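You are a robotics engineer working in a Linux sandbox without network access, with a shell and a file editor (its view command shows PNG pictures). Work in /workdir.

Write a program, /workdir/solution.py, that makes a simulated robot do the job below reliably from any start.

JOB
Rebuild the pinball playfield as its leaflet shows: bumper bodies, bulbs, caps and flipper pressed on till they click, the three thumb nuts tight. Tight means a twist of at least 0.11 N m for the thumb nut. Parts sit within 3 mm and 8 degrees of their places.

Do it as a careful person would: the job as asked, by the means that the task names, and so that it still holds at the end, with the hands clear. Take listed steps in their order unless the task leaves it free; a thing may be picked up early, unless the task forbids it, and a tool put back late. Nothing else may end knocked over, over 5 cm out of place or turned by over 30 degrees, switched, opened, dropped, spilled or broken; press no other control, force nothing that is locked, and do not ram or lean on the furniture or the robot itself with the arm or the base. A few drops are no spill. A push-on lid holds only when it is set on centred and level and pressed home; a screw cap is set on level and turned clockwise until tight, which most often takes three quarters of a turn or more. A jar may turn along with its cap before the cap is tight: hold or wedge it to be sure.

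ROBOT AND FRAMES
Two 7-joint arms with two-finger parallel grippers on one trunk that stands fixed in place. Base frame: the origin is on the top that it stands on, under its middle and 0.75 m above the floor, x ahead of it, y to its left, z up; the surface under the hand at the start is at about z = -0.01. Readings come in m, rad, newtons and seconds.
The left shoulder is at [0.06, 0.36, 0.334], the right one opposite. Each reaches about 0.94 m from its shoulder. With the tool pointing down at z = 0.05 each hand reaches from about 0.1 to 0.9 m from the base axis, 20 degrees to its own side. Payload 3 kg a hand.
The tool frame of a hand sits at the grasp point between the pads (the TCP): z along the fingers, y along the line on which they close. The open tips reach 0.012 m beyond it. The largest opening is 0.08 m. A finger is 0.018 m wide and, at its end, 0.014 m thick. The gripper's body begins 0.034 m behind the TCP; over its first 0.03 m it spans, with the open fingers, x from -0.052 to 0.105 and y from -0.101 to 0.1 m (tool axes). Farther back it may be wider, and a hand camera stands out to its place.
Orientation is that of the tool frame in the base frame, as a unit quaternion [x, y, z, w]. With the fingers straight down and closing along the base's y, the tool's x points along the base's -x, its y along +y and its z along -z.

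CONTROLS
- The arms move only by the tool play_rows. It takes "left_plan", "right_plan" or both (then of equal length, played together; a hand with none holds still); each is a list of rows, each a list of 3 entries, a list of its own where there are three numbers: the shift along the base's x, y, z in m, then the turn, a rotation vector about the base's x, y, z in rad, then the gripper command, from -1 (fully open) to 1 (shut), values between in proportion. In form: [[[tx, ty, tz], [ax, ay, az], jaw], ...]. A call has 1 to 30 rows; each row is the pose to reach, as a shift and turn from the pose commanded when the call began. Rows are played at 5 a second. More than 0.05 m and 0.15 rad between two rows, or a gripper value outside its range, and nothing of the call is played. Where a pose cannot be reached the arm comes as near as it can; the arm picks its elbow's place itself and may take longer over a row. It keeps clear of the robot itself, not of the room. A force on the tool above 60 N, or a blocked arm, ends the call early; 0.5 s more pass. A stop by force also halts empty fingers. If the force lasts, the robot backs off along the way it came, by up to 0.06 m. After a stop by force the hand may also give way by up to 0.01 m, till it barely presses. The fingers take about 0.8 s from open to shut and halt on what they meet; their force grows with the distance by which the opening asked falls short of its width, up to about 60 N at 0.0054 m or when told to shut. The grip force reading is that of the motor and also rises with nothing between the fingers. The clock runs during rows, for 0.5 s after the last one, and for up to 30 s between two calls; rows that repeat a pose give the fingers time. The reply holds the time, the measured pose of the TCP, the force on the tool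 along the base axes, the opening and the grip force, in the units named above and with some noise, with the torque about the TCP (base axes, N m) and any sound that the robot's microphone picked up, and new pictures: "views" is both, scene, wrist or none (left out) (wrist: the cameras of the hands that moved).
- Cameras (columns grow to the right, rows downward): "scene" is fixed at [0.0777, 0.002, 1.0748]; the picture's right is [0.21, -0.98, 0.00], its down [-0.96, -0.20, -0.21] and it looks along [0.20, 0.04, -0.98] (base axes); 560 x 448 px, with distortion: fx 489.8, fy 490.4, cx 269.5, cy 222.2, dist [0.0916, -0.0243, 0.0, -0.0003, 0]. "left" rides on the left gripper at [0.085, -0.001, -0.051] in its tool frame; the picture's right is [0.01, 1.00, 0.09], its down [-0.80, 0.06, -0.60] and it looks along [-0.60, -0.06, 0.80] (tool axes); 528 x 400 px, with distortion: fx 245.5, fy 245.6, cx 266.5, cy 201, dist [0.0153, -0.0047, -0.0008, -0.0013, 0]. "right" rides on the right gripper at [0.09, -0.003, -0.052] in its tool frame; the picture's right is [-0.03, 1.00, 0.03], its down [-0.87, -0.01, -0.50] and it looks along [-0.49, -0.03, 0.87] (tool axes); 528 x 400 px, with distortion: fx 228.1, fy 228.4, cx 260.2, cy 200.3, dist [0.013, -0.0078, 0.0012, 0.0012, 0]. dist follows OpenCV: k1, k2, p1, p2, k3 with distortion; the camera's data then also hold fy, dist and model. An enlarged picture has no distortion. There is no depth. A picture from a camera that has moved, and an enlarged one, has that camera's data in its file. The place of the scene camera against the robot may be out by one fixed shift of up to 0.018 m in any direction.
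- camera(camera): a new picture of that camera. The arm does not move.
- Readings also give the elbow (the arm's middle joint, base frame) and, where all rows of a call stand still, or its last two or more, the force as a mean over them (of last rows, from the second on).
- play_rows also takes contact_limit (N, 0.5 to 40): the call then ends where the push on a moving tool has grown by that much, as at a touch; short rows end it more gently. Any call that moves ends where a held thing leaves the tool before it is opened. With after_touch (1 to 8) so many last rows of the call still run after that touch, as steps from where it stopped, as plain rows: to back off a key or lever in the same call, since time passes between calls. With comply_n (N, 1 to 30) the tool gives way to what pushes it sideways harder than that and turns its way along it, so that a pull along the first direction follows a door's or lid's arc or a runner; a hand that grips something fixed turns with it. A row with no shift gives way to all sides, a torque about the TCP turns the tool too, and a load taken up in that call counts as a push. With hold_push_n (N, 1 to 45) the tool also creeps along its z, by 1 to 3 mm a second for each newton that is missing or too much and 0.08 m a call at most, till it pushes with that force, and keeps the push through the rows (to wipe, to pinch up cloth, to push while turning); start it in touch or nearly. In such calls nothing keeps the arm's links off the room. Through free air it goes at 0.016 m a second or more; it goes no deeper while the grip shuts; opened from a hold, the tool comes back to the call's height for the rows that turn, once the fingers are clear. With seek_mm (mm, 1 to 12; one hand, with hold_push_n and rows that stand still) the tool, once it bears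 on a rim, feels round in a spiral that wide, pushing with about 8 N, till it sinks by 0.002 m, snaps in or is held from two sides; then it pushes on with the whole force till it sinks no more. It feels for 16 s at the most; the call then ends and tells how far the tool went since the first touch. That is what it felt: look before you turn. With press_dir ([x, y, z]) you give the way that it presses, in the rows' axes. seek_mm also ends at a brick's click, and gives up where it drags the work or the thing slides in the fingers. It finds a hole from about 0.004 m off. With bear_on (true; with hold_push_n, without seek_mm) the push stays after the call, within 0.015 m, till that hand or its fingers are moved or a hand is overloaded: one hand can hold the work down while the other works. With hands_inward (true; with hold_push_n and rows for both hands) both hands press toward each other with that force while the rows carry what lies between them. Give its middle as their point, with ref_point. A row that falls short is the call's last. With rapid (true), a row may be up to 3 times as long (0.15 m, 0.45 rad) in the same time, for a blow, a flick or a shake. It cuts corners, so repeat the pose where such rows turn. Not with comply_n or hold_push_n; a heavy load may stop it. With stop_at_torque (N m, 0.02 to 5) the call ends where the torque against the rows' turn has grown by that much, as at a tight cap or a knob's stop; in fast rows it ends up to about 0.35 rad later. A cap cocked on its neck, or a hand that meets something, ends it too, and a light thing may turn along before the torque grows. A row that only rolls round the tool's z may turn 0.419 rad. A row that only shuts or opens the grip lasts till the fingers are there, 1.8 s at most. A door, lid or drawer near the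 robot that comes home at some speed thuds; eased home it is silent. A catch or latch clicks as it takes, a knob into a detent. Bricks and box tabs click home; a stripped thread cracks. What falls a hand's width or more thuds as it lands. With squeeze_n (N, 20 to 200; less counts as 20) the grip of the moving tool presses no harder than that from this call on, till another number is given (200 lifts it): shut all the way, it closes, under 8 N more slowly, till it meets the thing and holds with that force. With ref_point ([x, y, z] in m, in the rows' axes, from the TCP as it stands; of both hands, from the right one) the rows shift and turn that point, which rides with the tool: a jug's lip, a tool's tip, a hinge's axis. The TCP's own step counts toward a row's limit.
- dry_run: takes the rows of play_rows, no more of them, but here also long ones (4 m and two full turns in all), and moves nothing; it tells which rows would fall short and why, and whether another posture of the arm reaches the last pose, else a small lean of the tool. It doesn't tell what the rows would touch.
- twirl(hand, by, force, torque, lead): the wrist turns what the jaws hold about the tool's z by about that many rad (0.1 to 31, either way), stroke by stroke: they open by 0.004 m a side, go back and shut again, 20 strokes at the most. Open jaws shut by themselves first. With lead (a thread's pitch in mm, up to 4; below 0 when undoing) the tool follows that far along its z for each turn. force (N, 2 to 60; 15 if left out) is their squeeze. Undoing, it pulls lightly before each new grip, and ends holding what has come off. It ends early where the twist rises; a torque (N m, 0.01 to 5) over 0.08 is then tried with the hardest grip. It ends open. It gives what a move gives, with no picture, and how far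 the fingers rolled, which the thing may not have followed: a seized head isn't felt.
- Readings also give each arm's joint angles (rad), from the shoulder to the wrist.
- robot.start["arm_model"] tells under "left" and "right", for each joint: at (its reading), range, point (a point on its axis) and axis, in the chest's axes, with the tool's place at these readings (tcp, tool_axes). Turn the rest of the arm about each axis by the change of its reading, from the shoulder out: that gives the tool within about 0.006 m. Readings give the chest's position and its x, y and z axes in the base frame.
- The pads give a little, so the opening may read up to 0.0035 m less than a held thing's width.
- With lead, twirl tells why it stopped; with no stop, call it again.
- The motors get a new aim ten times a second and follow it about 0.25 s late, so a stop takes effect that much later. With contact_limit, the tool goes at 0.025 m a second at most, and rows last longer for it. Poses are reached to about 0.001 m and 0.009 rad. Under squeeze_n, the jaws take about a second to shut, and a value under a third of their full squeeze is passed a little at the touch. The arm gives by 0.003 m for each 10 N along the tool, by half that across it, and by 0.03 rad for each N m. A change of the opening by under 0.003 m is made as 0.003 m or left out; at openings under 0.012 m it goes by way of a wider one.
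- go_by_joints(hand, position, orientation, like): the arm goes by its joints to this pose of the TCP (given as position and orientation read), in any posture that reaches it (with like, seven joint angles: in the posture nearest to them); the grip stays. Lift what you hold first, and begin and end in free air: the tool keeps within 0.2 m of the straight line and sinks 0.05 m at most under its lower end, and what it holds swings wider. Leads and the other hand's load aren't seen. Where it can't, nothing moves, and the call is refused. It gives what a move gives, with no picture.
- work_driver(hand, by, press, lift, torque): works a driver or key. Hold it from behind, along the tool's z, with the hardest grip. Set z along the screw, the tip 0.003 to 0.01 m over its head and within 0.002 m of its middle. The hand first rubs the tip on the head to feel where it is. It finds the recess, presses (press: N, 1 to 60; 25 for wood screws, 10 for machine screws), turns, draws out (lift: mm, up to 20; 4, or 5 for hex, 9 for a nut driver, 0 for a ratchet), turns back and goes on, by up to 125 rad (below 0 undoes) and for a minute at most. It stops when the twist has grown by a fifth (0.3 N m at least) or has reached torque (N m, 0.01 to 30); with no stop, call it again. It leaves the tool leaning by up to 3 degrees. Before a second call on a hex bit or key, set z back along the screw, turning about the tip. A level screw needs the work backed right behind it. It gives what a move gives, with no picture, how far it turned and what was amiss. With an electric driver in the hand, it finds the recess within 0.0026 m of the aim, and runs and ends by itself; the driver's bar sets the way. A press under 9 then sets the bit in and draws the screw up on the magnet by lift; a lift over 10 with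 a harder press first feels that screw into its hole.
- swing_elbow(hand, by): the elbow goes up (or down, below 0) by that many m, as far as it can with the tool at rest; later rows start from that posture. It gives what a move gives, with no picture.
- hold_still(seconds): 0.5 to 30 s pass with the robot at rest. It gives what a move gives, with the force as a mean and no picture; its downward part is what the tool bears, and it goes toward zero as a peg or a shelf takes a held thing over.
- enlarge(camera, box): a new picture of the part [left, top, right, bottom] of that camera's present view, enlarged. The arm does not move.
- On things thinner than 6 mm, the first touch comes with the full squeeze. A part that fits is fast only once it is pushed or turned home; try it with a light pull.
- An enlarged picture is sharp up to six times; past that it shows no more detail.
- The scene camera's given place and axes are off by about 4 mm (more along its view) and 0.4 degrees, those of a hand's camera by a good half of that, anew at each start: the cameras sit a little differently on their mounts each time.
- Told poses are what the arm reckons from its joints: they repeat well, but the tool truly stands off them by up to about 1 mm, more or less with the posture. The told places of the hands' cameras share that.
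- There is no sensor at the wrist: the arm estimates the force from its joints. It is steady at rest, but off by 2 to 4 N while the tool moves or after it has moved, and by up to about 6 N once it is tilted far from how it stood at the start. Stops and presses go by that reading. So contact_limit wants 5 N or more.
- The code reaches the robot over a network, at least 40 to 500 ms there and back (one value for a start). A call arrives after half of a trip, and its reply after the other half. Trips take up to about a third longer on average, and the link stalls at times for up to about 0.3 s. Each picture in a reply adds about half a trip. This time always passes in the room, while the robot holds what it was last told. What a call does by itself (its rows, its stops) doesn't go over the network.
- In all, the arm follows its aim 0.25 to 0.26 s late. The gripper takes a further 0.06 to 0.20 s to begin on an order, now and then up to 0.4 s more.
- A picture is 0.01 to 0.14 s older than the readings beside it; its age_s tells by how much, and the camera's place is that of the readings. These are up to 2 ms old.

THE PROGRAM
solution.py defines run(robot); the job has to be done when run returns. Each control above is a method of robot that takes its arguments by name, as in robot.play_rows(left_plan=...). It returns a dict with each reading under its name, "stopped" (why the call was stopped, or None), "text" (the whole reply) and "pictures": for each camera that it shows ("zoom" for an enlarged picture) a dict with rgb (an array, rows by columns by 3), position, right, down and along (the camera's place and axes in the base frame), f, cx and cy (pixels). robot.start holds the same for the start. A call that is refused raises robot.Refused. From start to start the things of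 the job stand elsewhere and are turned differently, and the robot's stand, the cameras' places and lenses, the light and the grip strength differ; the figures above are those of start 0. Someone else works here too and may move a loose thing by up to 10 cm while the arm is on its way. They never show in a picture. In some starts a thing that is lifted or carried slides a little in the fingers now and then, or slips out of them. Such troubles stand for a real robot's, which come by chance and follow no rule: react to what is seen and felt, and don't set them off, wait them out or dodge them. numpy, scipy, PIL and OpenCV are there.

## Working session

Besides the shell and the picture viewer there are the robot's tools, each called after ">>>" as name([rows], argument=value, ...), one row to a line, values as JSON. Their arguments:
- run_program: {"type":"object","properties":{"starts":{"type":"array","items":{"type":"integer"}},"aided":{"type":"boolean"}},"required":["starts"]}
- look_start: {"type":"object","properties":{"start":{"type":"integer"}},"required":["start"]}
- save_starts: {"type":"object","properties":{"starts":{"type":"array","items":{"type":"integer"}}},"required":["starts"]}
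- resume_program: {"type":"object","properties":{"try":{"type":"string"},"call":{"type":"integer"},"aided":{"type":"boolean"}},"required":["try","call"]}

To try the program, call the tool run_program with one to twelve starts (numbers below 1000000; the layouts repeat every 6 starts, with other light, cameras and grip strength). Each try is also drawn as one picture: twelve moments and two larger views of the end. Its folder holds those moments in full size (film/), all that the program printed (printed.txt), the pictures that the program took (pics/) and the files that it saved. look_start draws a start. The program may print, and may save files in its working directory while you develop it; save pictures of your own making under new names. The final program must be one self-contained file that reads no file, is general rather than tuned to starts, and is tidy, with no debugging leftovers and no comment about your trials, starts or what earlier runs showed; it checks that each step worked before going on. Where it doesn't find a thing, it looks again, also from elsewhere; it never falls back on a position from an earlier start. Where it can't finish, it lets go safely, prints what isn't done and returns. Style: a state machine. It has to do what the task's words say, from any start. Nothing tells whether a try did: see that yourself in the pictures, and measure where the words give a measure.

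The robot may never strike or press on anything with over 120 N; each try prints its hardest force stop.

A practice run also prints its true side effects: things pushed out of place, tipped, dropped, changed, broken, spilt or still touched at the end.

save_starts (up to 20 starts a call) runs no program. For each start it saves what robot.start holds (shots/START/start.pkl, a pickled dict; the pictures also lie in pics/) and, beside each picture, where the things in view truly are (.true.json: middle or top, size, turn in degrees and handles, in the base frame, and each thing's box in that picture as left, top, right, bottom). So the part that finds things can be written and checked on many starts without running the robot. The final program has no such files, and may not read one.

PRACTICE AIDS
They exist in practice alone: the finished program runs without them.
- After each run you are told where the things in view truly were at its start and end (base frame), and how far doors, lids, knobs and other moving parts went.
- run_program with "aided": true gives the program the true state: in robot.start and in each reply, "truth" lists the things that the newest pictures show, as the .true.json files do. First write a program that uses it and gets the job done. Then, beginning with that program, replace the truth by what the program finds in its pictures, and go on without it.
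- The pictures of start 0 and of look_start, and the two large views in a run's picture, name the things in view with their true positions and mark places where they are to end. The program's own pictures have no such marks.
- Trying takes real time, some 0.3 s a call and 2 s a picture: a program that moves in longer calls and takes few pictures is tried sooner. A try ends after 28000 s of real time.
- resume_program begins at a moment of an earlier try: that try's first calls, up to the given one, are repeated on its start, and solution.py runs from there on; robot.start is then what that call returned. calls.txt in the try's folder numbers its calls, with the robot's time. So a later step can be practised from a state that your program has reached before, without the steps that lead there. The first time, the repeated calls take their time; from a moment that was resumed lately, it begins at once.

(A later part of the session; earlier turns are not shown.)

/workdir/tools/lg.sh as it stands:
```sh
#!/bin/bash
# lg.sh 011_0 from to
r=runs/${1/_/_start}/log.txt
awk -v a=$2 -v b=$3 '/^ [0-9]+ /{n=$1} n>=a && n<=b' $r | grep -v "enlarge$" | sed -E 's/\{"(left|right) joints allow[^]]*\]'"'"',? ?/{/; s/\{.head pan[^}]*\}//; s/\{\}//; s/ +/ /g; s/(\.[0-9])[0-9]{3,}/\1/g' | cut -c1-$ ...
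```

>>> run_program(starts=[53,54,55,56,57,58,59,60,61,62,63,64])

```text
start 53: the program ran to its end; ended at 1462 s after 749 calls; force stops 0; side effects: none; picture: runs/032_start53/film.png
truly, at the start (base frame, m): bumper skirt middle [0.339, 0.216, -0.002], turned -80.0 degrees; bumper ring middle [0.516, -0.202, 0.027], turned -94.0 degrees; bumper skirt middle [0.254, 0.333, -0.002], turned -112.0 degrees; bumper ring middle [0.509, -0.299, 0.027], turned -94.0 degrees; green post middle [0.202, 0.254, 0.004], turned 98.0 degrees; green post middle [0.176, 0.153, 0.004], turned 63.0 degrees; green post middle [0.231, 0.184, 0.004], turned 71.0 degrees; slingshot shield middle [0.302, -0.201, 0.002], turned -89.0 degrees; purple target middle [0.428, -0.293, 0.021], turned -94.0 degrees; red bumper body middle [0.444, 0.23, 0.011], turned 75.0 degrees; white bulb middle [0.437, -0.17, 0.014], turned 86.0 degrees; red bumper cap middle [0.525, 0.203, 0.003], turned 94.0 degrees; blue bumper body middle [0.448, 0.316, 0.011], turned 78.0 degrees; white bulb middle [0.434, -0.218, 0.014], turned 86.0 degrees; blue bumper cap middle [0.535, 0.319, 0.003], turned 89.0 degrees; thumb nut middle [0.262, -0.079, -0.003], turned 59.0 degrees
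truly, at the end (base frame, m): bumper skirt middle [0.436, 0.092, 0.041], turned -94.0 degrees; bumper ring middle [0.435, 0.092, 0.037], turned -94.0 degrees; bumper skirt middle [0.44, -0.007, 0.041], turned -94.0 degrees; bumper ring middle [0.439, -0.007, 0.037], turned -94.0 degrees; green post middle [0.302, -0.055, 0.047], turned 93.0 degrees; slingshot shield middle [0.347, -0.078, 0.063], turned -94.0 degrees; purple target middle [0.453, -0.093, 0.044], turned -94.0 degrees; red bumper body middle [0.436, 0.091, 0.069], turned 59.0 degrees; red bumper cap middle [0.436, 0.091, 0.096], turned 78.0 degrees; blue bumper body middle [0.44, -0.008, 0.069], turned 61.0 degrees; blue bumper cap middle [0.44, -0.008, 0.096], turned 43.0 degrees; thumb nut middle [0.303, -0.055, 0.072], turned 65.0 degrees; thumb nut middle [0.39, -0.101, 0.072], turned 104.0 degrees; thumb nut middle [0.321, -0.096, 0.072], turned 87.0 degrees; white flipper middle [0.319, 0.011, 0.046], turned -95.0 degrees; cream wheel middle [0.353, -0.597, 0.009], turned -82.0 degrees
[232] approach: the body is not where it was
calls 749 t 1461.5 cpu 87

start 54: the program ran to its end; ended at 1492 s after 714 calls; force stops 1, the hardest at 60 N; side effects: none; picture: runs/032_start54/film.png
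truly, at the start (base frame, m): bumper skirt middle [0.358, 0.244, -0.003], turned -80.0 degrees; bumper ring middle [0.52, -0.174, 0.023], turned -93.0 degrees; bumper skirt middle [0.3, 0.359, -0.003], turned -139.0 degrees; bumper ring middle [0.515, -0.26, 0.023], turned -93.0 degrees; green post middle [0.169, 0.181, 0.003], turned 95.0 degrees; green post middle [0.249, 0.134, 0.003], turned 88.0 degrees; green post middle [0.207, 0.061, 0.003], turned 57.0 degrees; slingshot shield middle [0.365, -0.18, 0.002], turned -93.0 degrees; purple target middle [0.444, -0.256, 0.017], turned -93.0 degrees; red bumper body middle [0.451, 0.198, 0.009], turned 68.0 degrees; white bulb middle [0.45, -0.146, 0.012], turned 87.0 degrees; red bumper cap middle [0.539, 0.195, 0.001], turned 77.0 degrees; blue bumper body middle [0.442, 0.298, 0.009], turned 66.0 degrees; white bulb middle [0.447, -0.189, 0.012], turned 87.0 degrees; blue bumper cap middle [0.632, 0.329, 0.001], turned 63.0 degrees; thumb nut middle [0.17, -0.008, -0.003], turned 115.0 degrees
truly, at the end (base frame, m): bumper skirt middle [0.439, 0.115, 0.035], turned -93.0 degrees; bumper ring middle [0.439, 0.115, 0.032], turned -93.0 degrees; bumper skirt middle [0.444, 0.026, 0.035], turned -93.0 degrees; bumper ring middle [0.445, 0.027, 0.032], turned -93.0 degrees; green post middle [0.324, -0.018, 0.041], turned 65.0 degrees; green post middle [0.341, -0.054, 0.041], turned 24.0 degrees; slingshot shield middle [0.362, -0.038, 0.055], turned -93.0 degrees; purple target middle [0.457, -0.049, 0.038], turned -91.0 degrees; red bumper body middle [0.439, 0.115, 0.061], turned 68.0 degrees; red bumper cap middle [0.439, 0.115, 0.085], turned 63.0 degrees; blue bumper body middle [0.444, 0.026,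 0.061], turned 37.0 degrees; blue bumper cap middle [0.444, 0.026, 0.085], turned 32.0 degrees; thumb nut middle [0.34, -0.054, 0.063], turned 167.0 degrees; thumb nut middle [0.323, -0.018, 0.063], turned 150.0 degrees; thumb nut middle [0.401, -0.057, 0.063], turned 159.0 degrees; white flipper middle [0.337, 0.042, 0.04], turned -94.0 degrees
[354] press: the bulb did not click
calls 714 t 1491.8 cpu 69

start 55: the program ran to its end; ended at 1570 s after 758 calls; force stops 0; side effects: none; picture: runs/032_start55/film.png
truly, at the start (base frame, m): bumper skirt middle [0.349, 0.254, 0.0], turned -78.0 degrees; bumper ring middle [0.488, -0.178, 0.025], turned -94.0 degrees; bumper skirt middle [0.305, 0.342, 0.0], turned -111.0 degrees; bumper ring middle [0.483, -0.262, 0.025], turned -94.0 degrees; green post middle [0.232, 0.308, 0.006], turned 70.0 degrees; green post middle [0.207, 0.205, 0.006], turned 93.0 degrees; green post middle [0.145, 0.066, 0.006], turned 121.0 degrees; slingshot shield middle [0.313, -0.135, 0.002], turned -102.0 degrees; purple target middle [0.413, -0.257, 0.02], turned -94.0 degrees; red bumper body middle [0.427, 0.219, 0.012], turned 106.0 degrees; white bulb middle [0.42, -0.151, 0.015], turned 86.0 degrees; red bumper cap middle [0.517, 0.236, 0.004], turned 82.0 degrees; blue bumper body middle [0.434, 0.335, 0.012], turned 74.0 degrees; white bulb middle [0.417, -0.192, 0.015], turned 86.0 degrees; blue bumper cap middle [0.587, 0.342, 0.004], turned 87.0 degrees; thumb nut middle [0.246, -0.013, 0.0], turned 123.0 degrees
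truly, at the end (base frame, m): bumper skirt middle [0.411, 0.11, 0.038], turned -94.0 degrees; bumper ring middle [0.411, 0.111, 0.035], turned -94.0 degrees; bumper skirt middle [0.415, 0.024, 0.038], turned -93.0 degrees; bumper ring middle [0.415, 0.024, 0.035], turned -94.0 degrees; green post middle [0.296, -0.018, 0.043], turned 100.0 degrees; green post middle [0.312, -0.054, 0.043], turned 64.0 degrees; slingshot shield middle [0.335, -0.037, 0.057], turned -93.0 degrees; purple target middle [0.427, -0.05, 0.041], turned -93.0 degrees; red bumper body middle [0.41, 0.11, 0.062], turned 78.0 degrees; red bumper cap middle [0.41, 0.11, 0.085], turned 65.0 degrees; blue bumper body middle [0.415, 0.024, 0.062], turned 30.0 degrees; blue bumper cap middle [0.415, 0.024, 0.085], turned 57.0 degrees; thumb nut middle [0.296, -0.018, 0.065], turned -61.0 degrees; thumb nut middle [0.313, -0.054, 0.065], turned -101.0 degrees; thumb nut middle [0.372, -0.057, 0.065], turned -50.0 degrees; white flipper middle [0.31, 0.04, 0.042], turned -94.0 degrees
[194] approach: the body is not where it was
calls 758 t 1569.5 cpu 76

start 56: the program ran to its end; ended at 1421 s after 700 calls; force stops 0; side effects: none; picture: runs/032_start56/film.png
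truly, at the start (base frame, m): bumper skirt middle [0.267, 0.253, 0.006], turned -59.0 degrees; bumper ring middle [0.534, -0.113, 0.034], turned -79.0 degrees; bumper skirt middle [0.187, 0.358, 0.006], turned -146.0 degrees; bumper ring middle [0.551, -0.206, 0.034], turned -79.0 degrees; green post middle [0.152, 0.215, 0.012], turned 69.0 degrees; green post middle [0.184, 0.076, 0.012], turned 74.0 degrees; green post middle [0.141, 0.116, 0.012], turned 96.0 degrees; slingshot shield middle [0.37, -0.163, 0.011], turned -76.0 degrees; purple target middle [0.474, -0.22, 0.028], turned -79.0 degrees; red bumper body middle [0.355, 0.27, 0.019], turned 117.0 degrees; white bulb middle [0.452, -0.102, 0.022], turned 101.0 degrees; red bumper cap middle [0.444, 0.298, 0.01], turned 95.0 degrees; blue bumper body middle [0.338, 0.378, 0.019], turned 91.0 degrees; white bulb middle [0.461, -0.148, 0.022], turned 101.0 degrees; blue bumper cap middle [0.442, 0.428, 0.01], turned 77.0 degrees; thumb nut middle [0.233, -0.085, 0.005], turned 126.0 degrees
truly, at the end (base frame, m): bumper skirt middle [0.383, 0.15, 0.047], turned -79.0 degrees; bumper ring middle [0.383, 0.15, 0.044], turned -79.0 degrees; bumper skirt middle [0.411, 0.057, 0.047], turned 101.0 degrees; bumper ring middle [0.412, 0.058, 0.044], turned -79.0 degrees; green post middle [0.294, -0.021, 0.054], turned 55.0 degrees; green post middle [0.322, -0.056, 0.054], turned 64.0 degrees; slingshot shield middle [0.34, -0.032, 0.069], turned -80.0 degrees; purple target middle [0.445, -0.019, 0.051], turned -80.0 degrees; red bumper body middle [0.383, 0.15, 0.075], turned 116.0 degrees; red bumper cap middle [0.383, 0.15, 0.101], turned 63.0 degrees; blue bumper cap middle [0.411, 0.057, 0.101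], turned 29.0 degrees; thumb nut middle [0.294, -0.021, 0.078], turned 88.0 degrees; thumb nut middle [0.387, -0.043, 0.078], turned 75.0 degrees; thumb nut middle [0.322, -0.056, 0.078], turned 123.0 degrees; white flipper middle [0.293, 0.045, 0.053], turned -80.0 degrees; cream wheel middle [0.479, -0.535, 0.017], turned -67.0 degrees
calls 700 t 1421.3 cpu 79

start 57: the program ran to its end; ended at 1595 s after 760 calls; force stops 0; side effects: none; picture: runs/032_start57/film.png
truly, at the start (base frame, m): bumper skirt middle [0.384, 0.201, -0.001], turned -78.0 degrees; bumper ring middle [0.498, -0.227, 0.025], turned -100.0 degrees; bumper skirt middle [0.333, 0.341, -0.001], turned -123.0 degrees; bumper ring middle [0.483, -0.315, 0.025], turned -100.0 degrees; green post middle [0.237, 0.167, 0.005], turned 103.0 degrees; green post middle [0.233, 0.077, 0.005], turned 89.0 degrees; green post middle [0.273, 0.134, 0.005], turned 56.0 degrees; slingshot shield middle [0.339, -0.216, 0.004], turned -100.0 degrees; purple target middle [0.41, -0.302, 0.02], turned -100.0 degrees; red bumper body middle [0.484, 0.203, 0.011], turned 90.0 degrees; white bulb middle [0.429, -0.191, 0.014], turned 80.0 degrees; red bumper cap middle [0.563, 0.157, 0.003], turned 78.0 degrees; blue bumper body middle [0.498, 0.27, 0.011], turned 84.0 degrees; white bulb middle [0.422, -0.235, 0.014], turned 80.0 degrees; blue bumper cap middle [0.602, 0.299, 0.003], turned 105.0 degrees; thumb nut middle [0.188, 0.005, -0.001], turned 90.0 degrees
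truly, at the end (base frame, m): bumper skirt middle [0.449, 0.069, 0.038], turned -100.0 degrees; bumper ring middle [0.449, 0.07, 0.035], turned -100.0 degrees; bumper skirt middle [0.444, -0.021, 0.038], turned -99.0 degrees; bumper ring middle [0.444, -0.021, 0.035], turned -100.0 degrees; green post middle [0.391, -0.102, 0.044], turned 72.0 degrees; green post middle [0.316, -0.052, 0.044], turned 59.0 degrees; slingshot shield middle [0.353, -0.077, 0.059], turned -100.0 degrees; red bumper body middle [0.449, 0.069, 0.064], turned 80.0 degrees; red bumper cap middle [0.449, 0.069, 0.089], turned 65.0 degrees; blue bumper body middle [0.444, -0.021, 0.064], turned 52.0 degrees; blue bumper cap middle [0.444, -0.021, 0.089], turned 59.0 degrees; thumb nut middle [0.391, -0.102, 0.067], turned -83.0 degrees; thumb nut middle [0.315, -0.052, 0.067], turned -81.0 degrees; thumb nut middle [0.329, -0.091, 0.067], turned -63.0 degrees; white flipper middle [0.336, 0.007, 0.043], turned -100.0 degrees; cream wheel middle [0.306, -0.602, 0.01], turned -88.0 degrees
[91] approach: the skirt is not where it was
[660] carry: the nut has slipped out of the fingers
calls 760 t 1595.1 cpu 80

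start 58: the program ran to its end; ended at 1564 s after 679 calls; force stops 0; side effects: none; picture: runs/032_start58/film.png
truly, at the start (base frame, m): bumper skirt middle [0.331, 0.252, -0.002], turned -63.0 degrees; bumper ring middle [0.506, -0.158, 0.025], turned -91.0 degrees; bumper skirt middle [0.295, 0.397, -0.002], turned -126.0 degrees; bumper ring middle [0.504, -0.248, 0.025], turned -91.0 degrees; green post middle [0.235, 0.284, 0.004], turned 109.0 degrees; green post middle [0.219, 0.109, 0.004], turned 54.0 degrees; slingshot shield middle [0.344, -0.17, 0.003], turned -91.0 degrees; purple target middle [0.429, -0.246, 0.02], turned -91.0 degrees; red bumper body middle [0.415, 0.236, 0.011], turned 84.0 degrees; white bulb middle [0.432, -0.132, 0.014], turned 89.0 degrees; red bumper cap middle [0.491, 0.27, 0.003], turned 97.0 degrees; blue bumper body middle [0.43, 0.36, 0.011], turned 104.0 degrees; white bulb middle [0.431, -0.176, 0.014], turned 89.0 degrees; blue bumper cap middle [0.528, 0.384, 0.003], turned 108.0 degrees; thumb nut middle [0.238, 0.014, -0.002], turned 89.0 degrees; thumb nut middle [0.266, -0.146, -0.002], turned 94.0 degrees
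truly, at the end (base frame, m): bumper skirt middle [0.415, 0.129, 0.038], turned -92.0 degrees; bumper ring middle [0.415, 0.129, 0.035], turned -92.0 degrees; bumper skirt middle [0.423, 0.037, 0.038], turned 89.0 degrees; bumper ring middle [0.423, 0.037, 0.035], turned -91.0 degrees; green post middle [0.298, -0.013, 0.044], turned 80.0 degrees; green post middle [0.381, -0.052, 0.044], turned 24.0 degrees; green post middle [0.316, -0.05, 0.044], turned 84.0 degrees; slingshot shield middle [0.338, -0.033, 0.059], turned -92.0 degrees; purple target middle [0.438, -0.041, 0.041], turned -92.0 degrees; red bumper body middle [0.415, 0.129, 0.065], turned 68.0 degrees; red bumper cap middle [0.415, 0.129, 0.09], turned 68.0 degrees; blue bumper body middle [0.423, 0.037, 0.065], turned 60.0 degrees; blue bumper cap middle [0.423, 0.037, 0.09], turned 63.0 degrees; thumb nut middle [0.317, -0.05, 0.068], turned -177.0 degrees; thumb nut middle [0.298, -0.013, 0.068], turned 108.0 degrees; thumb nut middle [0.381, -0.052, 0.068], turned 154.0 degrees
calls 679 t 1563.8 cpu 68

start 59: the program ran to its end; ended at 1582 s after 732 calls; force stops 0; side effects: none; picture: runs/032_start59/film.png
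truly, at the start (base frame, m): bumper skirt middle [0.339, 0.216, -0.002], turned -80.0 degrees; bumper ring middle [0.516, -0.202, 0.027], turned -94.0 degrees; bumper skirt middle [0.254, 0.333, -0.002], turned -112.0 degrees; bumper ring middle [0.509, -0.299, 0.027], turned -94.0 degrees; green post middle [0.202, 0.254, 0.004], turned 98.0 degrees; green post middle [0.176, 0.153, 0.004], turned 63.0 degrees; green post middle [0.231, 0.184, 0.004], turned 71.0 degrees; slingshot shield middle [0.302, -0.201, 0.002], turned -89.0 degrees; purple target middle [0.428, -0.293, 0.021], turned -94.0 degrees; red bumper body middle [0.444, 0.23, 0.011], turned 75.0 degrees; white bulb middle [0.437, -0.17, 0.014], turned 86.0 degrees; red bumper cap middle [0.525, 0.203, 0.003], turned 94.0 degrees; blue bumper body middle [0.448, 0.316, 0.011], turned 78.0 degrees; white bulb middle [0.434, -0.218, 0.014], turned 86.0 degrees; blue bumper cap middle [0.535, 0.319, 0.003], turned 89.0 degrees; thumb nut middle [0.262, -0.079, -0.003], turned 59.0 degrees
truly, at the end (base frame, m): bumper skirt middle [0.436, 0.092, 0.041], turned -94.0 degrees; bumper ring middle [0.435, 0.092, 0.037], turned -94.0 degrees; bumper skirt middle [0.44, -0.007, 0.041], turned -94.0 degrees; bumper ring middle [0.439, -0.008, 0.037], turned -94.0 degrees; green post middle [0.303, -0.054, 0.047], turned 98.0 degrees; green post middle [0.321, -0.096, 0.047], turned 33.0 degrees; green post middle [0.39, -0.101, 0.047], turned 42.0 degrees; slingshot shield middle [0.346, -0.078, 0.063], turned -94.0 degrees; purple target middle [0.453, -0.093, 0.044], turned -94.0 degrees; red bumper body middle [0.436, 0.091, 0.069], turned 60.0 degrees; red bumper cap middle [0.436, 0.091, 0.096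], turned 80.0 degrees; blue bumper body middle [0.44, -0.008, 0.069], turned 33.0 degrees; blue bumper cap middle [0.44, -0.008, 0.096], turned 42.0 degrees; thumb nut middle [0.303, -0.055, 0.072], turned 56.0 degrees; thumb nut middle [0.39, -0.101, 0.072], turned 105.0 degrees; thumb nut middle [0.321, -0.096, 0.072], turned 68.0 degrees
calls 732 t 1582.2 cpu 80

start 60: the program ran to its end; ended at 1449 s after 699 calls; force stops 2, the hardest at 66 N; side effects: none; picture: runs/032_start60/film.png
truly, at the start (base frame, m): bumper skirt middle [0.358, 0.244, -0.003], turned -80.0 degrees; bumper ring middle [0.52, -0.174, 0.023], turned -93.0 degrees; bumper skirt middle [0.3, 0.359, -0.003], turned -139.0 degrees; bumper ring middle [0.515, -0.26, 0.023], turned -93.0 degrees; green post middle [0.169, 0.181, 0.003], turned 95.0 degrees; green post middle [0.249, 0.134, 0.003], turned 88.0 degrees; green post middle [0.207, 0.061, 0.003], turned 57.0 degrees; slingshot shield middle [0.365, -0.18, 0.002], turned -93.0 degrees; purple target middle [0.444, -0.256, 0.017], turned -93.0 degrees; red bumper body middle [0.451, 0.198, 0.009], turned 68.0 degrees; white bulb middle [0.45, -0.146, 0.012], turned 87.0 degrees; red bumper cap middle [0.54, 0.195, 0.001], turned 77.0 degrees; blue bumper body middle [0.442, 0.298, 0.009], turned 66.0 degrees; white bulb middle [0.447, -0.189, 0.012], turned 87.0 degrees; blue bumper cap middle [0.633, 0.329, 0.001], turned 63.0 degrees; thumb nut middle [0.17, -0.008, -0.003], turned 115.0 degrees
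truly, at the end (base frame, m): bumper skirt middle [0.439, 0.114, 0.035], turned -93.0 degrees; bumper ring middle [0.439, 0.115, 0.032], turned -93.0 degrees; bumper skirt middle [0.444, 0.027, 0.035], turned -94.0 degrees; bumper ring middle [0.444, 0.027, 0.032], turned -93.0 degrees; green post middle [0.323, -0.017, 0.041], turned 64.0 degrees; green post middle [0.34, -0.054, 0.041], turned 74.0 degrees; green post middle [0.402, -0.057, 0.041], turned 26.0 degrees; slingshot shield middle [0.362, -0.038, 0.055], turned -93.0 degrees; purple target middle [0.457, -0.049, 0.038], turned -92.0 degrees; red bumper body middle [0.439, 0.115, 0.061], turned 65.0 degrees; red bumper cap middle [0.439, 0.115, 0.085], turned 62.0 degrees; blue bumper body middle [0.444, 0.026, 0.061], turned 35.0 degrees; blue bumper cap middle [0.444, 0.026, 0.085], turned 32.0 degrees; thumb nut middle [0.34, -0.054, 0.063], turned -177.0 degrees; thumb nut middle [0.323, -0.018, 0.063], turned 142.0 degrees; thumb nut middle [0.401, -0.058, 0.063], turned 154.0 degrees
[111] approach: the skirt is not where it was
calls 699 t 1448.6 cpu 67

start 61: the program ran to its end; ended at 1554 s after 744 calls; force stops 0; side effects: none; picture: runs/032_start61/film.png
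truly, at the start (base frame, m): bumper skirt middle [0.349, 0.254, 0.0], turned -78.0 degrees; bumper ring middle [0.488, -0.178, 0.025], turned -93.0 degrees; bumper skirt middle [0.305, 0.343, 0.0], turned -111.0 degrees; bumper ring middle [0.483, -0.261, 0.025], turned -93.0 degrees; green post middle [0.232, 0.308, 0.006], turned 70.0 degrees; green post middle [0.207, 0.205, 0.006], turned 93.0 degrees; green post middle [0.145, 0.066, 0.006], turned 121.0 degrees; slingshot shield middle [0.313, -0.135, 0.002], turned -102.0 degrees; purple target middle [0.414, -0.257, 0.02], turned -93.0 degrees; red bumper body middle [0.427, 0.22, 0.012], turned 106.0 degrees; white bulb middle [0.42, -0.15, 0.015], turned 87.0 degrees; red bumper cap middle [0.517, 0.236, 0.004], turned 82.0 degrees; blue bumper body middle [0.434, 0.335, 0.012], turned 74.0 degrees; white bulb middle [0.417, -0.192, 0.015], turned 87.0 degrees; blue bumper cap middle [0.587, 0.342, 0.004], turned 87.0 degrees; thumb nut middle [0.246, -0.013, 0.0], turned 123.0 degrees
truly, at the end (base frame, m): bumper skirt middle [0.41, 0.111, 0.038], turned -94.0 degrees; bumper ring middle [0.41, 0.111, 0.035], turned -94.0 degrees; bumper skirt middle [0.415, 0.025, 0.038], turned -93.0 degrees; bumper ring middle [0.415, 0.025, 0.035], turned -93.0 degrees; green post middle [0.297, -0.018, 0.043], turned 16.0 degrees; green post middle [0.312, -0.054, 0.043], turned 64.0 degrees; green post middle [0.372, -0.057, 0.043], turned 65.0 degrees; slingshot shield middle [0.334, -0.038, 0.057], turned -93.0 degrees; red bumper body middle [0.41, 0.11, 0.062], turned 92.0 degrees; red bumper cap middle [0.41, 0.11, 0.085], turned 52.0 degrees; blue bumper body middle [0.415, 0.024, 0.062], turned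 29.0 degrees; blue bumper cap middle [0.415, 0.024, 0.085], turned 54.0 degrees; thumb nut middle [0.296, -0.018, 0.065], turned -72.0 degrees; thumb nut middle [0.313, -0.054, 0.065], turned -84.0 degrees; thumb nut middle [0.372, -0.057, 0.065], turned -56.0 degrees; white flipper middle [0.31, 0.04, 0.042], turned -94.0 degrees
calls 744 t 1554.3 cpu 71

start 62: the program ran to its end; ended at 460 s after 215 calls; force stops 0; side effects: none; picture: runs/032_start62/film.png
truly, at the start (base frame, m): bumper skirt middle [0.267, 0.253, 0.006], turned -59.0 degrees; bumper ring middle [0.534, -0.113, 0.034], turned -79.0 degrees; bumper skirt middle [0.187, 0.358, 0.006], turned -146.0 degrees; bumper ring middle [0.551, -0.206, 0.034], turned -79.0 degrees; green post middle [0.152, 0.215, 0.012], turned 69.0 degrees; green post middle [0.184, 0.076, 0.012], turned 74.0 degrees; green post middle [0.141, 0.116, 0.012], turned 96.0 degrees; slingshot shield middle [0.37, -0.163, 0.011], turned -76.0 degrees; purple target middle [0.474, -0.22, 0.028], turned -79.0 degrees; red bumper body middle [0.355, 0.27, 0.019], turned 117.0 degrees; white bulb middle [0.452, -0.102, 0.022], turned 101.0 degrees; red bumper cap middle [0.444, 0.298, 0.01], turned 95.0 degrees; blue bumper body middle [0.338, 0.378, 0.019], turned 91.0 degrees; white bulb middle [0.461, -0.148, 0.022], turned 101.0 degrees; blue bumper cap middle [0.442, 0.428, 0.01], turned 77.0 degrees; thumb nut middle [0.233, -0.085, 0.005], turned 126.0 degrees
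truly, at the end (base frame, m): bumper skirt middle [0.383, 0.15, 0.047], turned -79.0 degrees; bumper ring middle [0.534, -0.113, 0.034], turned -79.0 degrees; bumper skirt middle [0.274, 0.133, 0.047], turned 104.0 degrees; bumper ring middle [0.551, -0.206, 0.034], turned -79.0 degrees; green post middle [0.152, 0.215, 0.012], turned 69.0 degrees; green post middle [0.184, 0.076, 0.012], turned 74.0 degrees; green post middle [0.141, 0.116, 0.012], turned 96.0 degrees; slingshot shield middle [0.37, -0.163, 0.011], turned -76.0 degrees; purple target middle [0.474, -0.22, 0.028], turned -79.0 degrees; red bumper body middle [0.355, 0.27, 0.019], turned 117.0 degrees; white bulb middle [0.452, -0.102, 0.022], turned 101.0 degrees; red bumper cap middle [0.444, 0.298, 0.01], turned 95.0 degrees; blue bumper body middle [0.338, 0.378, 0.019], turned 91.0 degrees; white bulb middle [0.461, -0.148, 0.022], turned 101.0 degrees; blue bumper cap middle [0.442, 0.428, 0.01], turned 77.0 degrees; thumb nut middle [0.233, -0.085, 0.005], turned 126.0 degrees
[141] set_down: the skirt stopped 54 mm above its place
[144] recover: go_by_joints was refused: it found no way there; nothing moved
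[151] set_down: the skirt stopped 58 mm above its place
[154] recover: go_by_joints was refused: it found no way there; nothing moved
[161] set_down: the skirt stopped 62 mm above its place
[164] recover: go_by_joints was refused: it found no way there; nothing moved
[171] set_down: the skirt stopped 61 mm above its place
[174] recover: go_by_joints was refused: it found no way there; nothing moved
[181] set_down: the skirt stopped 64 mm above its place
[184] recover: go_by_joints was refused: it found no way there; nothing moved
[195] set_down: the skirt stopped 5 mm above its place
[198] recover: go_by_joints was refused: it found no way there; nothing moved
[201] recover: go_by_joints was refused: it found no way there; nothing moved
[204] recover: go_by_joints was refused: it found no way there; nothing moved
[207] recover: go_by_joints was refused: it found no way there; nothing moved
[215] not done: yellow skirt at (17, 52)
calls 215 t 459.5 cpu 46

start 63: the program ran to its end; ended at 1419 s after 708 calls; force stops 2, the hardest at 78 N; side effects: none; picture: runs/032_start63/film.png
truly, at the start (base frame, m): bumper skirt middle [0.384, 0.201, -0.001], turned -78.0 degrees; bumper ring middle [0.498, -0.227, 0.025], turned -100.0 degrees; bumper skirt middle [0.333, 0.341, -0.001], turned -123.0 degrees; bumper ring middle [0.483, -0.315, 0.025], turned -100.0 degrees; green post middle [0.237, 0.167, 0.005], turned 103.0 degrees; green post middle [0.233, 0.077, 0.005], turned 89.0 degrees; green post middle [0.273, 0.134, 0.005], turned 56.0 degrees; slingshot shield middle [0.339, -0.216, 0.004], turned -100.0 degrees; purple target middle [0.41, -0.302, 0.02], turned -100.0 degrees; red bumper body middle [0.484, 0.203, 0.011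], turned 90.0 degrees; white bulb middle [0.429, -0.191, 0.014], turned 80.0 degrees; red bumper cap middle [0.563, 0.157, 0.003], turned 78.0 degrees; blue bumper body middle [0.498, 0.27, 0.011], turned 84.0 degrees; white bulb middle [0.422, -0.235, 0.014], turned 80.0 degrees; blue bumper cap middle [0.602, 0.299, 0.003], turned 105.0 degrees; thumb nut middle [0.188, 0.005, -0.001], turned 90.0 degrees
truly, at the end (base frame, m): bumper skirt middle [0.449, 0.069, 0.038], turned -100.0 degrees; bumper ring middle [0.45, 0.069, 0.035], turned -100.0 degrees; bumper skirt middle [0.444, -0.021, 0.038], turned -100.0 degrees; bumper ring middle [0.443, -0.022, 0.035], turned -100.0 degrees; green post middle [0.391, -0.102, 0.044], turned 71.0 degrees; green post middle [0.316, -0.052, 0.044], turned 54.0 degrees; slingshot shield middle [0.353, -0.078, 0.059], turned -99.0 degrees; purple target middle [0.449, -0.099, 0.041], turned -100.0 degrees; red bumper body middle [0.449, 0.069, 0.064], turned 77.0 degrees; red bumper cap middle [0.449, 0.069, 0.089], turned 64.0 degrees; blue bumper body middle [0.444, -0.021, 0.064], turned 54.0 degrees; blue bumper cap middle [0.444, -0.021, 0.089], turned 61.0 degrees; thumb nut middle [0.391, -0.102, 0.067], turned -81.0 degrees; thumb nut middle [0.315, -0.052, 0.067], turned -57.0 degrees; thumb nut middle [0.329, -0.091, 0.067], turned -103.0 degrees; white flipper middle [0.336, 0.006, 0.043], turned -99.0 degrees
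calls 708 t 1419.2 cpu 71

start 64: the program ran to its end; ended at 1476 s after 689 calls; force stops 1, the hardest at 60 N; side effects: none; picture: runs/032_start64/film.png
truly, at the start (base frame, m): bumper skirt middle [0.331, 0.252, -0.002], turned -63.0 degrees; bumper ring middle [0.506, -0.158, 0.025], turned -91.0 degrees; bumper skirt middle [0.295, 0.397, -0.002], turned -126.0 degrees; bumper ring middle [0.504, -0.248, 0.025], turned -91.0 degrees; green post middle [0.235, 0.284, 0.004], turned 109.0 degrees; green post middle [0.219, 0.109, 0.004], turned 54.0 degrees; green post middle [0.146, 0.111, 0.004], turned 114.0 degrees; slingshot shield middle [0.344, -0.17, 0.003], turned -91.0 degrees; purple target middle [0.429, -0.246, 0.02], turned -91.0 degrees; red bumper body middle [0.415, 0.236, 0.011], turned 84.0 degrees; white bulb middle [0.432, -0.132, 0.014], turned 89.0 degrees; red bumper cap middle [0.491, 0.27, 0.003], turned 97.0 degrees; blue bumper body middle [0.43, 0.36, 0.011], turned 104.0 degrees; white bulb middle [0.431, -0.176, 0.014], turned 89.0 degrees; blue bumper cap middle [0.528, 0.384, 0.003], turned 108.0 degrees; thumb nut middle [0.198, -0.056, -0.002], turned 120.0 degrees
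truly, at the end (base frame, m): bumper skirt middle [0.415, 0.129, 0.038], turned -92.0 degrees; bumper ring middle [0.416, 0.129, 0.035], turned -91.0 degrees; bumper skirt middle [0.423, 0.037, 0.038], turned 88.0 degrees; bumper ring middle [0.423, 0.037, 0.035], turned -92.0 degrees; slingshot shield middle [0.339, -0.032, 0.059], turned -91.0 degrees; purple target middle [0.439, -0.042, 0.041], turned -92.0 degrees; red bumper body middle [0.415, 0.129, 0.065], turned 84.0 degrees; red bumper cap middle [0.415, 0.129, 0.09], turned 68.0 degrees; blue bumper body middle [0.423, 0.037, 0.065], turned 60.0 degrees; blue bumper cap middle [0.423, 0.037, 0.09], turned 65.0 degrees; thumb nut middle [0.381, -0.052, 0.068], turned 177.0 degrees; thumb nut middle [0.298, -0.013, 0.068], turned 119.0 degrees; thumb nut middle [0.317, -0.05, 0.068], turned 155.0 degrees; white flipper middle [0.31, 0.049, 0.043], turned -91.0 degrees; cream wheel middle [0.368, -0.557, 0.01], turned -79.0 degrees; leaflet middle [0.614, -0.791, 0.124], turned -91.0 degrees
calls 689 t 1475.5 cpu 69
```

```bash
cd /workdir && tools/lg.sh 032_62 118 156 330 | grep -v "fit#" | cut -c1-330 | head -56; echo; grep -h CAME runs/032_*/log.txt | awk '{print $2,$3}' | sort | uniq -c | tr '\n' ';'
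```

```text
 118 t198.6 play_ r (8, [0.0, 0.0, 0.0]) {'hold_push_n': 12, 'press_dir': [-0.0, -0.0, -1.0]} P [383.8, 150.1, 61.6] F [-2.0, -4.9, 12.6] w 29.5 
 off [-0.73 0.61 0.11 -0.34 -0.01 0.32]
 119 t199.7 play_ r (1, [0.0, 0.0, 2.6]) P [383.8, 150.0, 61.6] F [0.0, -1.2, 4.8] w 29.5 
 120 t201.6 play_ r (2, [0.0, 0.0, 0.0]) P [383.7, 150.0, 61.5] F [-0.5, -1.0, -3.9] w 46.6 
 121 t203.1 play_ r (3, [0.0, 0.0, 25.0]) P [383.6, 149.5, 82.5] F [2.2, -1.6, -4.3] w 46.6 
 CAME skirt False [0.86] 0.4
== verify yellow skirt at (-75, 42) (after call 122)
 seated [-0.36 0.45 0.23 0.1 -0.07 -0.1 ]
== choose yellow skirt at (17, 52) (after call 123)
 124 dry every row is in reach
 plan 14.6 right MOUNT [189.84 356.65 17.67 169.27 -33. 0. ] [410.31 54.82 59.52 55.67 -33. 0. ] cpu 3.1
== approach yellow skirt at (17, 52) (after call 124)
 125 t214.2 play_ r (26, [-193.8, 207.1, 61.6]) P [189.7, 355.8, 144.0] F [2.6, -2.2, -2.1] w 43.7 
 127 t217.8 play_ r (10, [-1.0, 1.8, -110.0]) P [188.8, 358.6, 33.7] F [0.3, -1.0, 0.5] w 43.7 
 129 t219.6 play_ r (1, [0.7, -1.8, -6.6]) P [189.2, 356.5, 28.1] F [2.2, -0.7, -1.0] w 43.7 
== grip yellow skirt at (17, 52) (after call 129)
 130 t221.1 play_ r (3, [0.3, 0.3, -10.4]) {'contact_limit': 9} P [190.2, 356.8, 17.3] F [2.1, -0.5, -1.4] w 43.7 
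 131 t223.0 play_ r (2, [0.0, 0.0, 0.0]) {'squeeze_n': 200} P [190.0, 356.8, 17.5] F [2.1, -1.0, 0.4] w 30.2 
 132 t224.8 play_ r (4, [0.0, 0.0, 18.0]) {'contact_limit': 40} P [189.9, 357.0, 35.1] F [-0.1, -0.9, -2.9] w 30.2 
 133 t226.0 play_ r (1, [0.0, 0.0, 0.0]) P [189.7, 357.0, 34.9] F [-0.1, -0.9, -3.0] w 30.2 
== carry yellow skirt at (17, 52) (after call 133)
 134 t231.3 play_ r (21, [220.2, -302.5, 118.7]) P [409.4, 54.5, 154.0] F [-0.7, 0.6, -0.5] w 30.0 
 held True [ 0.75 0.15 -0.09 0.2 8.59 0.06]
== change_grip yellow skirt at (17, 52) (after call 135)
== carry yellow skirt at (17, 52) (after call 135)
 136 t235.7 play_ r (7, [-140.3, 65.1, -0.5]) P [268.8, 119.4, 153.4] F [0.1, -1.9, 0.8] w 30.0 
 held True [ 0.1 0.07 -0.67 0.05 -0.35 -0.32]
== set_down yellow skirt at (17, 52) (after call 137)
 138 t238.1 play_ r (7, [0.7, 0.6, -82.6]) P [270.0, 120.1, 121.5] F [-0.2, 1.1, -0.8] w 30.0 {'right hand out of reach, approached as far as the arm can': 'row 3 (row 3: joint 6 at its end (1 is at the shoulder); short by 0.004 m and 0.0 rad)'} 
== sink_in yellow skirt at (17, 52) (after call 138)
 139 t239.8 play_ r (24, [0.0, 0.0, -57.7]) {'contact_limit': 8} P [269.7, 120.3, 117.3] F [-1.3, 0.6, -0.1] w 30.0 {'right hand out of reach, approached as far as the arm can': 'row 3 (row 3: joint 6 at its end (1 is at the shoulder); short by 0.003 m and 0.0 rad)'} 
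 140 t241.1 play_ r (8, [0.0, 0.0, 0.0]) {'hold_push_n': 12, 'press_dir': [-0.0, -0.0, -1.0]} P [269.3, 121.1, 113.9] F [-1.2, 0.2, 0.2] w 30.0 {'right hand out of reach, approached as far as the arm can': 'row 2 (row 2: joint 6 at its end (1 is at the shoulder); short by 0.0 m and 0.0 rad)'} 
 141 t254.0 play_ r (8, [0.0, 0.0, 0.0]) {'hold_push_n': 12, 'press_dir': [-0.0, -0.0, -1.0], 'seek_mm': 2.5} P [268.9, 122.1, 112.6] F [-0.5, 0.3, -0.5] w 30.0 {'right hand out of reach, approached as far as the arm can': 'row 1, 2, 3, 4, 5, 6, 7, 8 (row 1: joint 6 at its end (1 is at the shoulder); short by 0.0 m and 0.0 rad)'
 off [-1.94 -0.23 53.78 -0.07 -0.75 -0.07]
!! set_down: the skirt stopped 54 mm above its place
== recover yellow skirt at (17, 52) (after call 141)
 142 t256.0 play_ r (6, [0.0, 0.0, 41.5]) P [269.2, 121.5, 153.8] F [0.7, 1.4, -2.5] w 30.0 
 143 t259.7 play_ r (5, [0.0, 0.0, 206.2]) P [269.3, 121.9, 359.8] F [-2.0, -1.0, -3.4] w 30.0 
 144 go_by_joints REFUSED it found no way there; nothing moved
!! recover: go_by_joints was refused: it found no way there; nothing moved
== recover yellow skirt at (17, 52) (after call 144)
 145 t261.2 play_ r (1, [0.0, 0.0, 0.0]) P [269.3, 121.2, 359.8] F [-2.0, -0.8, -4.1] w 30.0 
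== change_grip yellow skirt at (17, 52) (after call 145)
== carry yellow skirt at (17, 52) (after call 145)
 146 t265.4 play_ r (8, [-0.2, -1.6, -206.3]) P [269.4, 119.2, 152.8] F [-1.5, -0.1, -2.2] w 30.0 
 held True [-0.46 0.11 0.06 0.05 -0.02 -0.2 ]
== set_down yellow skirt at (17, 52) (after call 147)
 148 t267.9 play_ r (7, [0.0, 0.4, -82.3]) P [269.2, 120.1, 125.1] F [-1.8, 0.0, -1.1] w 30.0 {'right hand out of reach, approached as far as the arm can': 'row 3 (row 3: joint 6 at its end (1 is at the shoulder); short by 0.006 m and 0.0 rad)'} 
== sink_in yellow skirt at (17, 52) (after call 148)
 149 t269.4 play_ r (25, [0.0, 0.0, -61.6]) {'contact_limit': 8} P [269.7, 120.6, 120.3] F [-0.4, 0.7, -1.7] w 30.0 {'right hand out of reach, approached as far as the arm can': 'row 3 (row 3: joint 6 at its end (1 is at the shoulder); short by 0.003 m and 0.0 rad)'} 
 150 t270.5 play_ r (8, [0.0, 0.0, 0.0]) {'hold_push_n': 12, 'press_dir': [-0.0, -0.0, -1.0]} P [269.6, 121.0, 116.6] F [-2.5, 0.8, -1.2] w 30.0 {'right hand out of reach, approached as far as the arm can': 'row 1 (row 1: joint 6 at its end (1 is at the shoulder); short by 0.0 m and 0.0 rad)'} 
 151 t283.4 play_ r (8, [0.0, 0.0, 0.0]) {'hold_push_n': 12, 'press_dir': [-0.0, -0.0, -1.0], 'seek_mm': 2.5} P [269.5, 121.1, 116.8] F [-2.5, 0.9, -1.2] w 30.0 {'right hand out of reach, approached as far as the arm can': 'row 1, 2, 3, 4, 5, 6, 7, 8 (row 1: joint 6 at its end (1 is at the shoulder); short by 0.0 m and 0.0 rad)'
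 off [-1.27 0.39 58.25 -0.14 -0.55 0.04]
!! set_down: the skirt stopped 58 mm above its place
== recover yellow skirt at (17, 52) (after call 151)
 152 t285.4 play_ r (5, [0.0, 0.0, 37.1]) P [269.9, 120.9, 152.7] F [-1.3, -1.8, -1.3] w 30.0 

     22 body False;     22 bulb False;     22 cap False;     13 flipper False;      6 nut False;     33 post False;     22 ring False;     11 shield False;     25 skirt False;     11 target False;
```

```bash
cd /workdir && tools/lg.sh 032_54 336 376 200 | grep -v "fit#" | sed -E "s/'press_dir': \[[^]]*\]//" | cut -c1-170 | head -50; grep -B3 "passed its limit" runs/032_start63/log.txt | sed -E "s/'press_dir': \[[^]]*\]//" | cut -c1-200
```

```text
 336 t462.3 play_ l (8, [0.0, 0.0, 0.0]) {'hold_push_n': 12, } P [444.6, 26.7, 95.3] F [-2.3, 2.7, 11.7] w 8.4 
 off [ 0.22 0.53 0.74 0.01 -0.17 -0.02]
 337 t463.2 play_ l (1, [0.0, 0.0, 2.3]) P [444.6, 26.7, 95.4] F [-0.7, 1.2, 6.2] w 8.4 
 338 t464.0 play_ l (1, [0.0, 0.0, 0.7]) P [444.6, 26.7, 95.4] F [0.0, 0.7, 3.9] w 8.4 
 339 t465.3 play_ l (2, [0.0, 0.0, 0.0]) P [444.2, 26.7, 94.0] F [0.8, -0.1, 0.7] w 26.5 
 340 t466.5 play_ l (3, [0.0, 0.0, 25.0]) P [444.4, 26.8, 119.2] F [-0.4, -0.1, 1.1] w 26.5 
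 CAME bulb False [1.] 0.6
== press white bulb at (17, 52) (after call 341)
 342 t468.5 play_ l (4, [-0.1, -0.2, 9.5]) P [444.6, 26.3, 129.1] F [0.1, -0.2, 0.3] w 26.5 
 343 t469.7 play_ l (1, [0.0, 0.0, 0.0]) P [444.6, 26.3, 129.0] F [0.0, -0.2, 0.3] w 0.0 
 344 t470.8 play_ l (2, [-0.3, 0.3, -16.8]) P [443.7, 27.0, 111.9] F [0.2, 0.2, -0.6] w 0.0 
 345 t473.1 play_ l (8, [0.6, -0.4, -10.7]) {'contact_limit': 6} P [444.2, 26.1, 104.5] F [0.1, -0.4, 1.0] w 0.0 STOP stopped in row 8 (left hand): contact
 346 t475.4 play_ l (8, [0.0, 0.0, 0.0]) {'hold_push_n': 12, } P [445.2, 25.5, 104.3] F [-1.6, 0.8, 11.8] w 0.0 
 347 t477.6 play_ l (8, [0.0, 0.0, 0.0]) {'hold_push_n': 28, } P [446.0, 25.0, 103.4] F [-2.0, 2.3, 30.1] w 0.0 
 348 t479.9 play_ l (8, [0.0, 0.0, 0.0]) {'hold_push_n': 45, } P [445.8, 24.9, 103.1] F [-2.8, 2.4, 46.3] w 0.0 
 349 t481.5 play_ l (5, [0.0, 0.0, -3.0]) P [445.7, 24.7, 103.1] F [-5.2, 4.2, 54.3] w 0.0 
 350 t483.0 play_ l (4, [0.0, 0.0, 15.1]) P [443.8, 26.6, 104.2] F [-0.4, 0.1, 19.8] w 0.0 
 351 t483.8 play_ l (1, [0.0, 0.0, 4.7]) P [443.4, 27.0, 104.0] F [0.9, -1.4, 10.1] w 0.0 
 352 t484.7 play_ l (1, [0.0, 0.0, 1.8]) P [443.0, 27.1, 104.2] F [0.8, -0.9, 5.7] w 0.0 
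 353 t485.9 play_ l (3, [0.0, 0.0, 20.0]) P [441.8, 28.9, 121.1] F [0.4, 0.9, -0.9] w 0.0 
 354 t487.2 play_ l (1, [0.0, 0.0, 0.0]) P [441.9, 28.8, 121.1] F [0.3, 0.8, -1.0] w 25.9 
!! press: the bulb did not click
== recover white bulb at (17, 52) (after call 354)
 355 t488.0 play_ l (1, [0.0, 0.0, 7.6]) P [441.5, 28.7, 129.0] F [0.6, 1.9, -0.9] w 25.9 
== look_again white bulb at (17, 52) (after call 355)
 356 dry every row is in reach
 357 t490.8 play_ l (6, [-11.4, -47.8, 116.2]) P [430.2, -19.4, 245.1] F [0.0, 1.4, -0.8] w 79.7 
== choose white bulb at (17, 52) (after call 358)
 359 t496.4 play_ l (22, [10.5, 556.9, 114.9]) P [440.5, 538.0, 360.3] F [1.0, 0.1, 0.3] w 79.7 
 360 dry every row is in reach
 plan 1.3 right MOUNT [443.6 26.64 94.06 86.88 -0.07 -0. ] [444.11 26.75 93.91 86.88 -0. 0. ] cpu 0.1
== approach white bulb at (17, 52) (after call 360)
 361 t501.4 play_ r (18, [2.8, 564.2, -231.2]) P [443.0, 26.8, 128.0] F [-0.7, -0.2, -0.4] w 24.3 
 363 t502.8 play_ r (2, [0.7, 0.6, -13.2]) P [444.1, 27.8, 114.8] F [0.3, -0.4, 0.5] w 24.3 
 365 t504.0 play_ r (1, [-0.3, 0.2, -7.1]) P [444.2, 27.5, 107.8] F [0.0, 0.1, 0.2] w 24.3 
== press white bulb at (17, 52) (after call 365)
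 366 t505.5 play_ r (4, [-0.1, -0.7, 20.9]) P [444.0, 26.3, 128.9] F [1.1, 0.9, -0.9] w 24.3 
 367 t506.8 play_ r (1, [0.0, 0.0, 0.0]) P [444.1, 26.4, 128.9] F [1.2, 0.2, -1.1] w 0.0 
 368 t507.8 play_ r (2, [0.0, 0.4, -16.8]) P [443.3, 27.5, 111.7] F [0.7, 0.8, -0.1] w 0.0 
 369 t510.1 play_ r (8, [0.8, -0.7, -10.6]) {'contact_limit': 6} P [444.5, 27.0, 104.4] F [0.4, 0.4, 0.3] w 0.0 STOP stopped in row 8 (right hand): contact
 370 t512.3 play_ r (8, [0.0, 0.0, 0.0]) {'hold_push_n': 12, } P [445.4, 27.2, 103.9] F [-0.6, 0.2, 11.1] w 0.0 
 371 t514.6 play_ r (8, [0.0, 0.0, 0.0]) {'hold_push_n': 28, } P [445.6, 28.2, 103.4] F [0.0, 0.8, 28.3] w 0.0 
 372 t516.8 play_ r (8, [0.0, 0.0, 0.0]) {'hold_push_n': 45, } P [445.1, 28.3, 102.4] F [-2.5, -2.1, 46.7] w 0.0 {'heard': 'snap'} 
 373 t518.1 play_ r (3, [0.0, 0.0, 12.8]) P [444.0, 26.4, 102.6] F [3.1, 2.2, 17.0] w 0.0 
 374 t518.9 play_ r (1, [0.0, 0.0, 3.9]) P [443.7, 26.2, 102.8] F [5.6, 5.1, 6.5] w 0.0 
 375 t519.8 play_ r (1, [0.0, 0.0, 0.8]) P [443.5, 25.9, 102.8] F [3.5, 3.9, 4.8] w 0.0 
 376 t521.0 play_ r (3, [0.0, 0.0, 20.0]) P [441.7, 24.0, 120.2] F [0.2, 0.7, -0.8] w 0.0 
 299 t388.2 play_ l (8, [0.4, 0.6, -11.0]) {'contact_limit': 6} P [449.7, 67.9, 109.2] F [-0.4, 0.9, 0.6] w 0.0  STOP stopped in row 7 (left hand): contact
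 300 t390.4 play_ l (8, [0.0, 0.0, 0.0]) {'hold_push_n': 12, } P [450.0, 67.4, 108.9] F [-2.0, 2.3, 12.9] w 0.0  
 301 t392.5 play_ l (8, [0.0, 0.0, 0.0]) {'hold_push_n': 28, } P [451.2, 67.2, 108.3] F [0.1, 1.0, 28.1] w 0.0  
 302 t393.7 play_ l (8, [0.0, 0.0, 0.0]) {'hold_push_n': 45, } P [450.0, 67.0, 109.2] F [1.3, 0.2, 0.2] w 0.0 {'heard': 'snap'} STOP stopped in row 4 (left hand): the force on the tool passed its limi
--
 338 t437.2 play_ l (7, [-0.1, -0.5, -10.3]) {'contact_limit': 6} P [444.3, -22.6, 109.4] F [0.2, 1.1, -0.1] w 0.0  STOP stopped in row 7 (left hand): contact
 339 t439.4 play_ l (8, [0.0, 0.0, 0.0]) {'hold_push_n': 12, } P [445.1, -23.7, 109.3] F [-0.6, 2.3, 11.4] w 0.0  
 340 t441.6 play_ l (8, [0.0, 0.0, 0.0]) {'hold_push_n': 28, } P [444.6, -23.6, 108.6] F [1.3, 1.9, 28.6] w 0.0  
 341 t442.6 play_ l (8, [0.0, 0.0, 0.0]) {'hold_push_n': 45, } P [444.4, -23.3, 109.7] F [1.9, -0.5, 1.8] w 0.0 {'heard': 'snap'} STOP stopped in row 3 (left hand): the force on the tool passed its li
```

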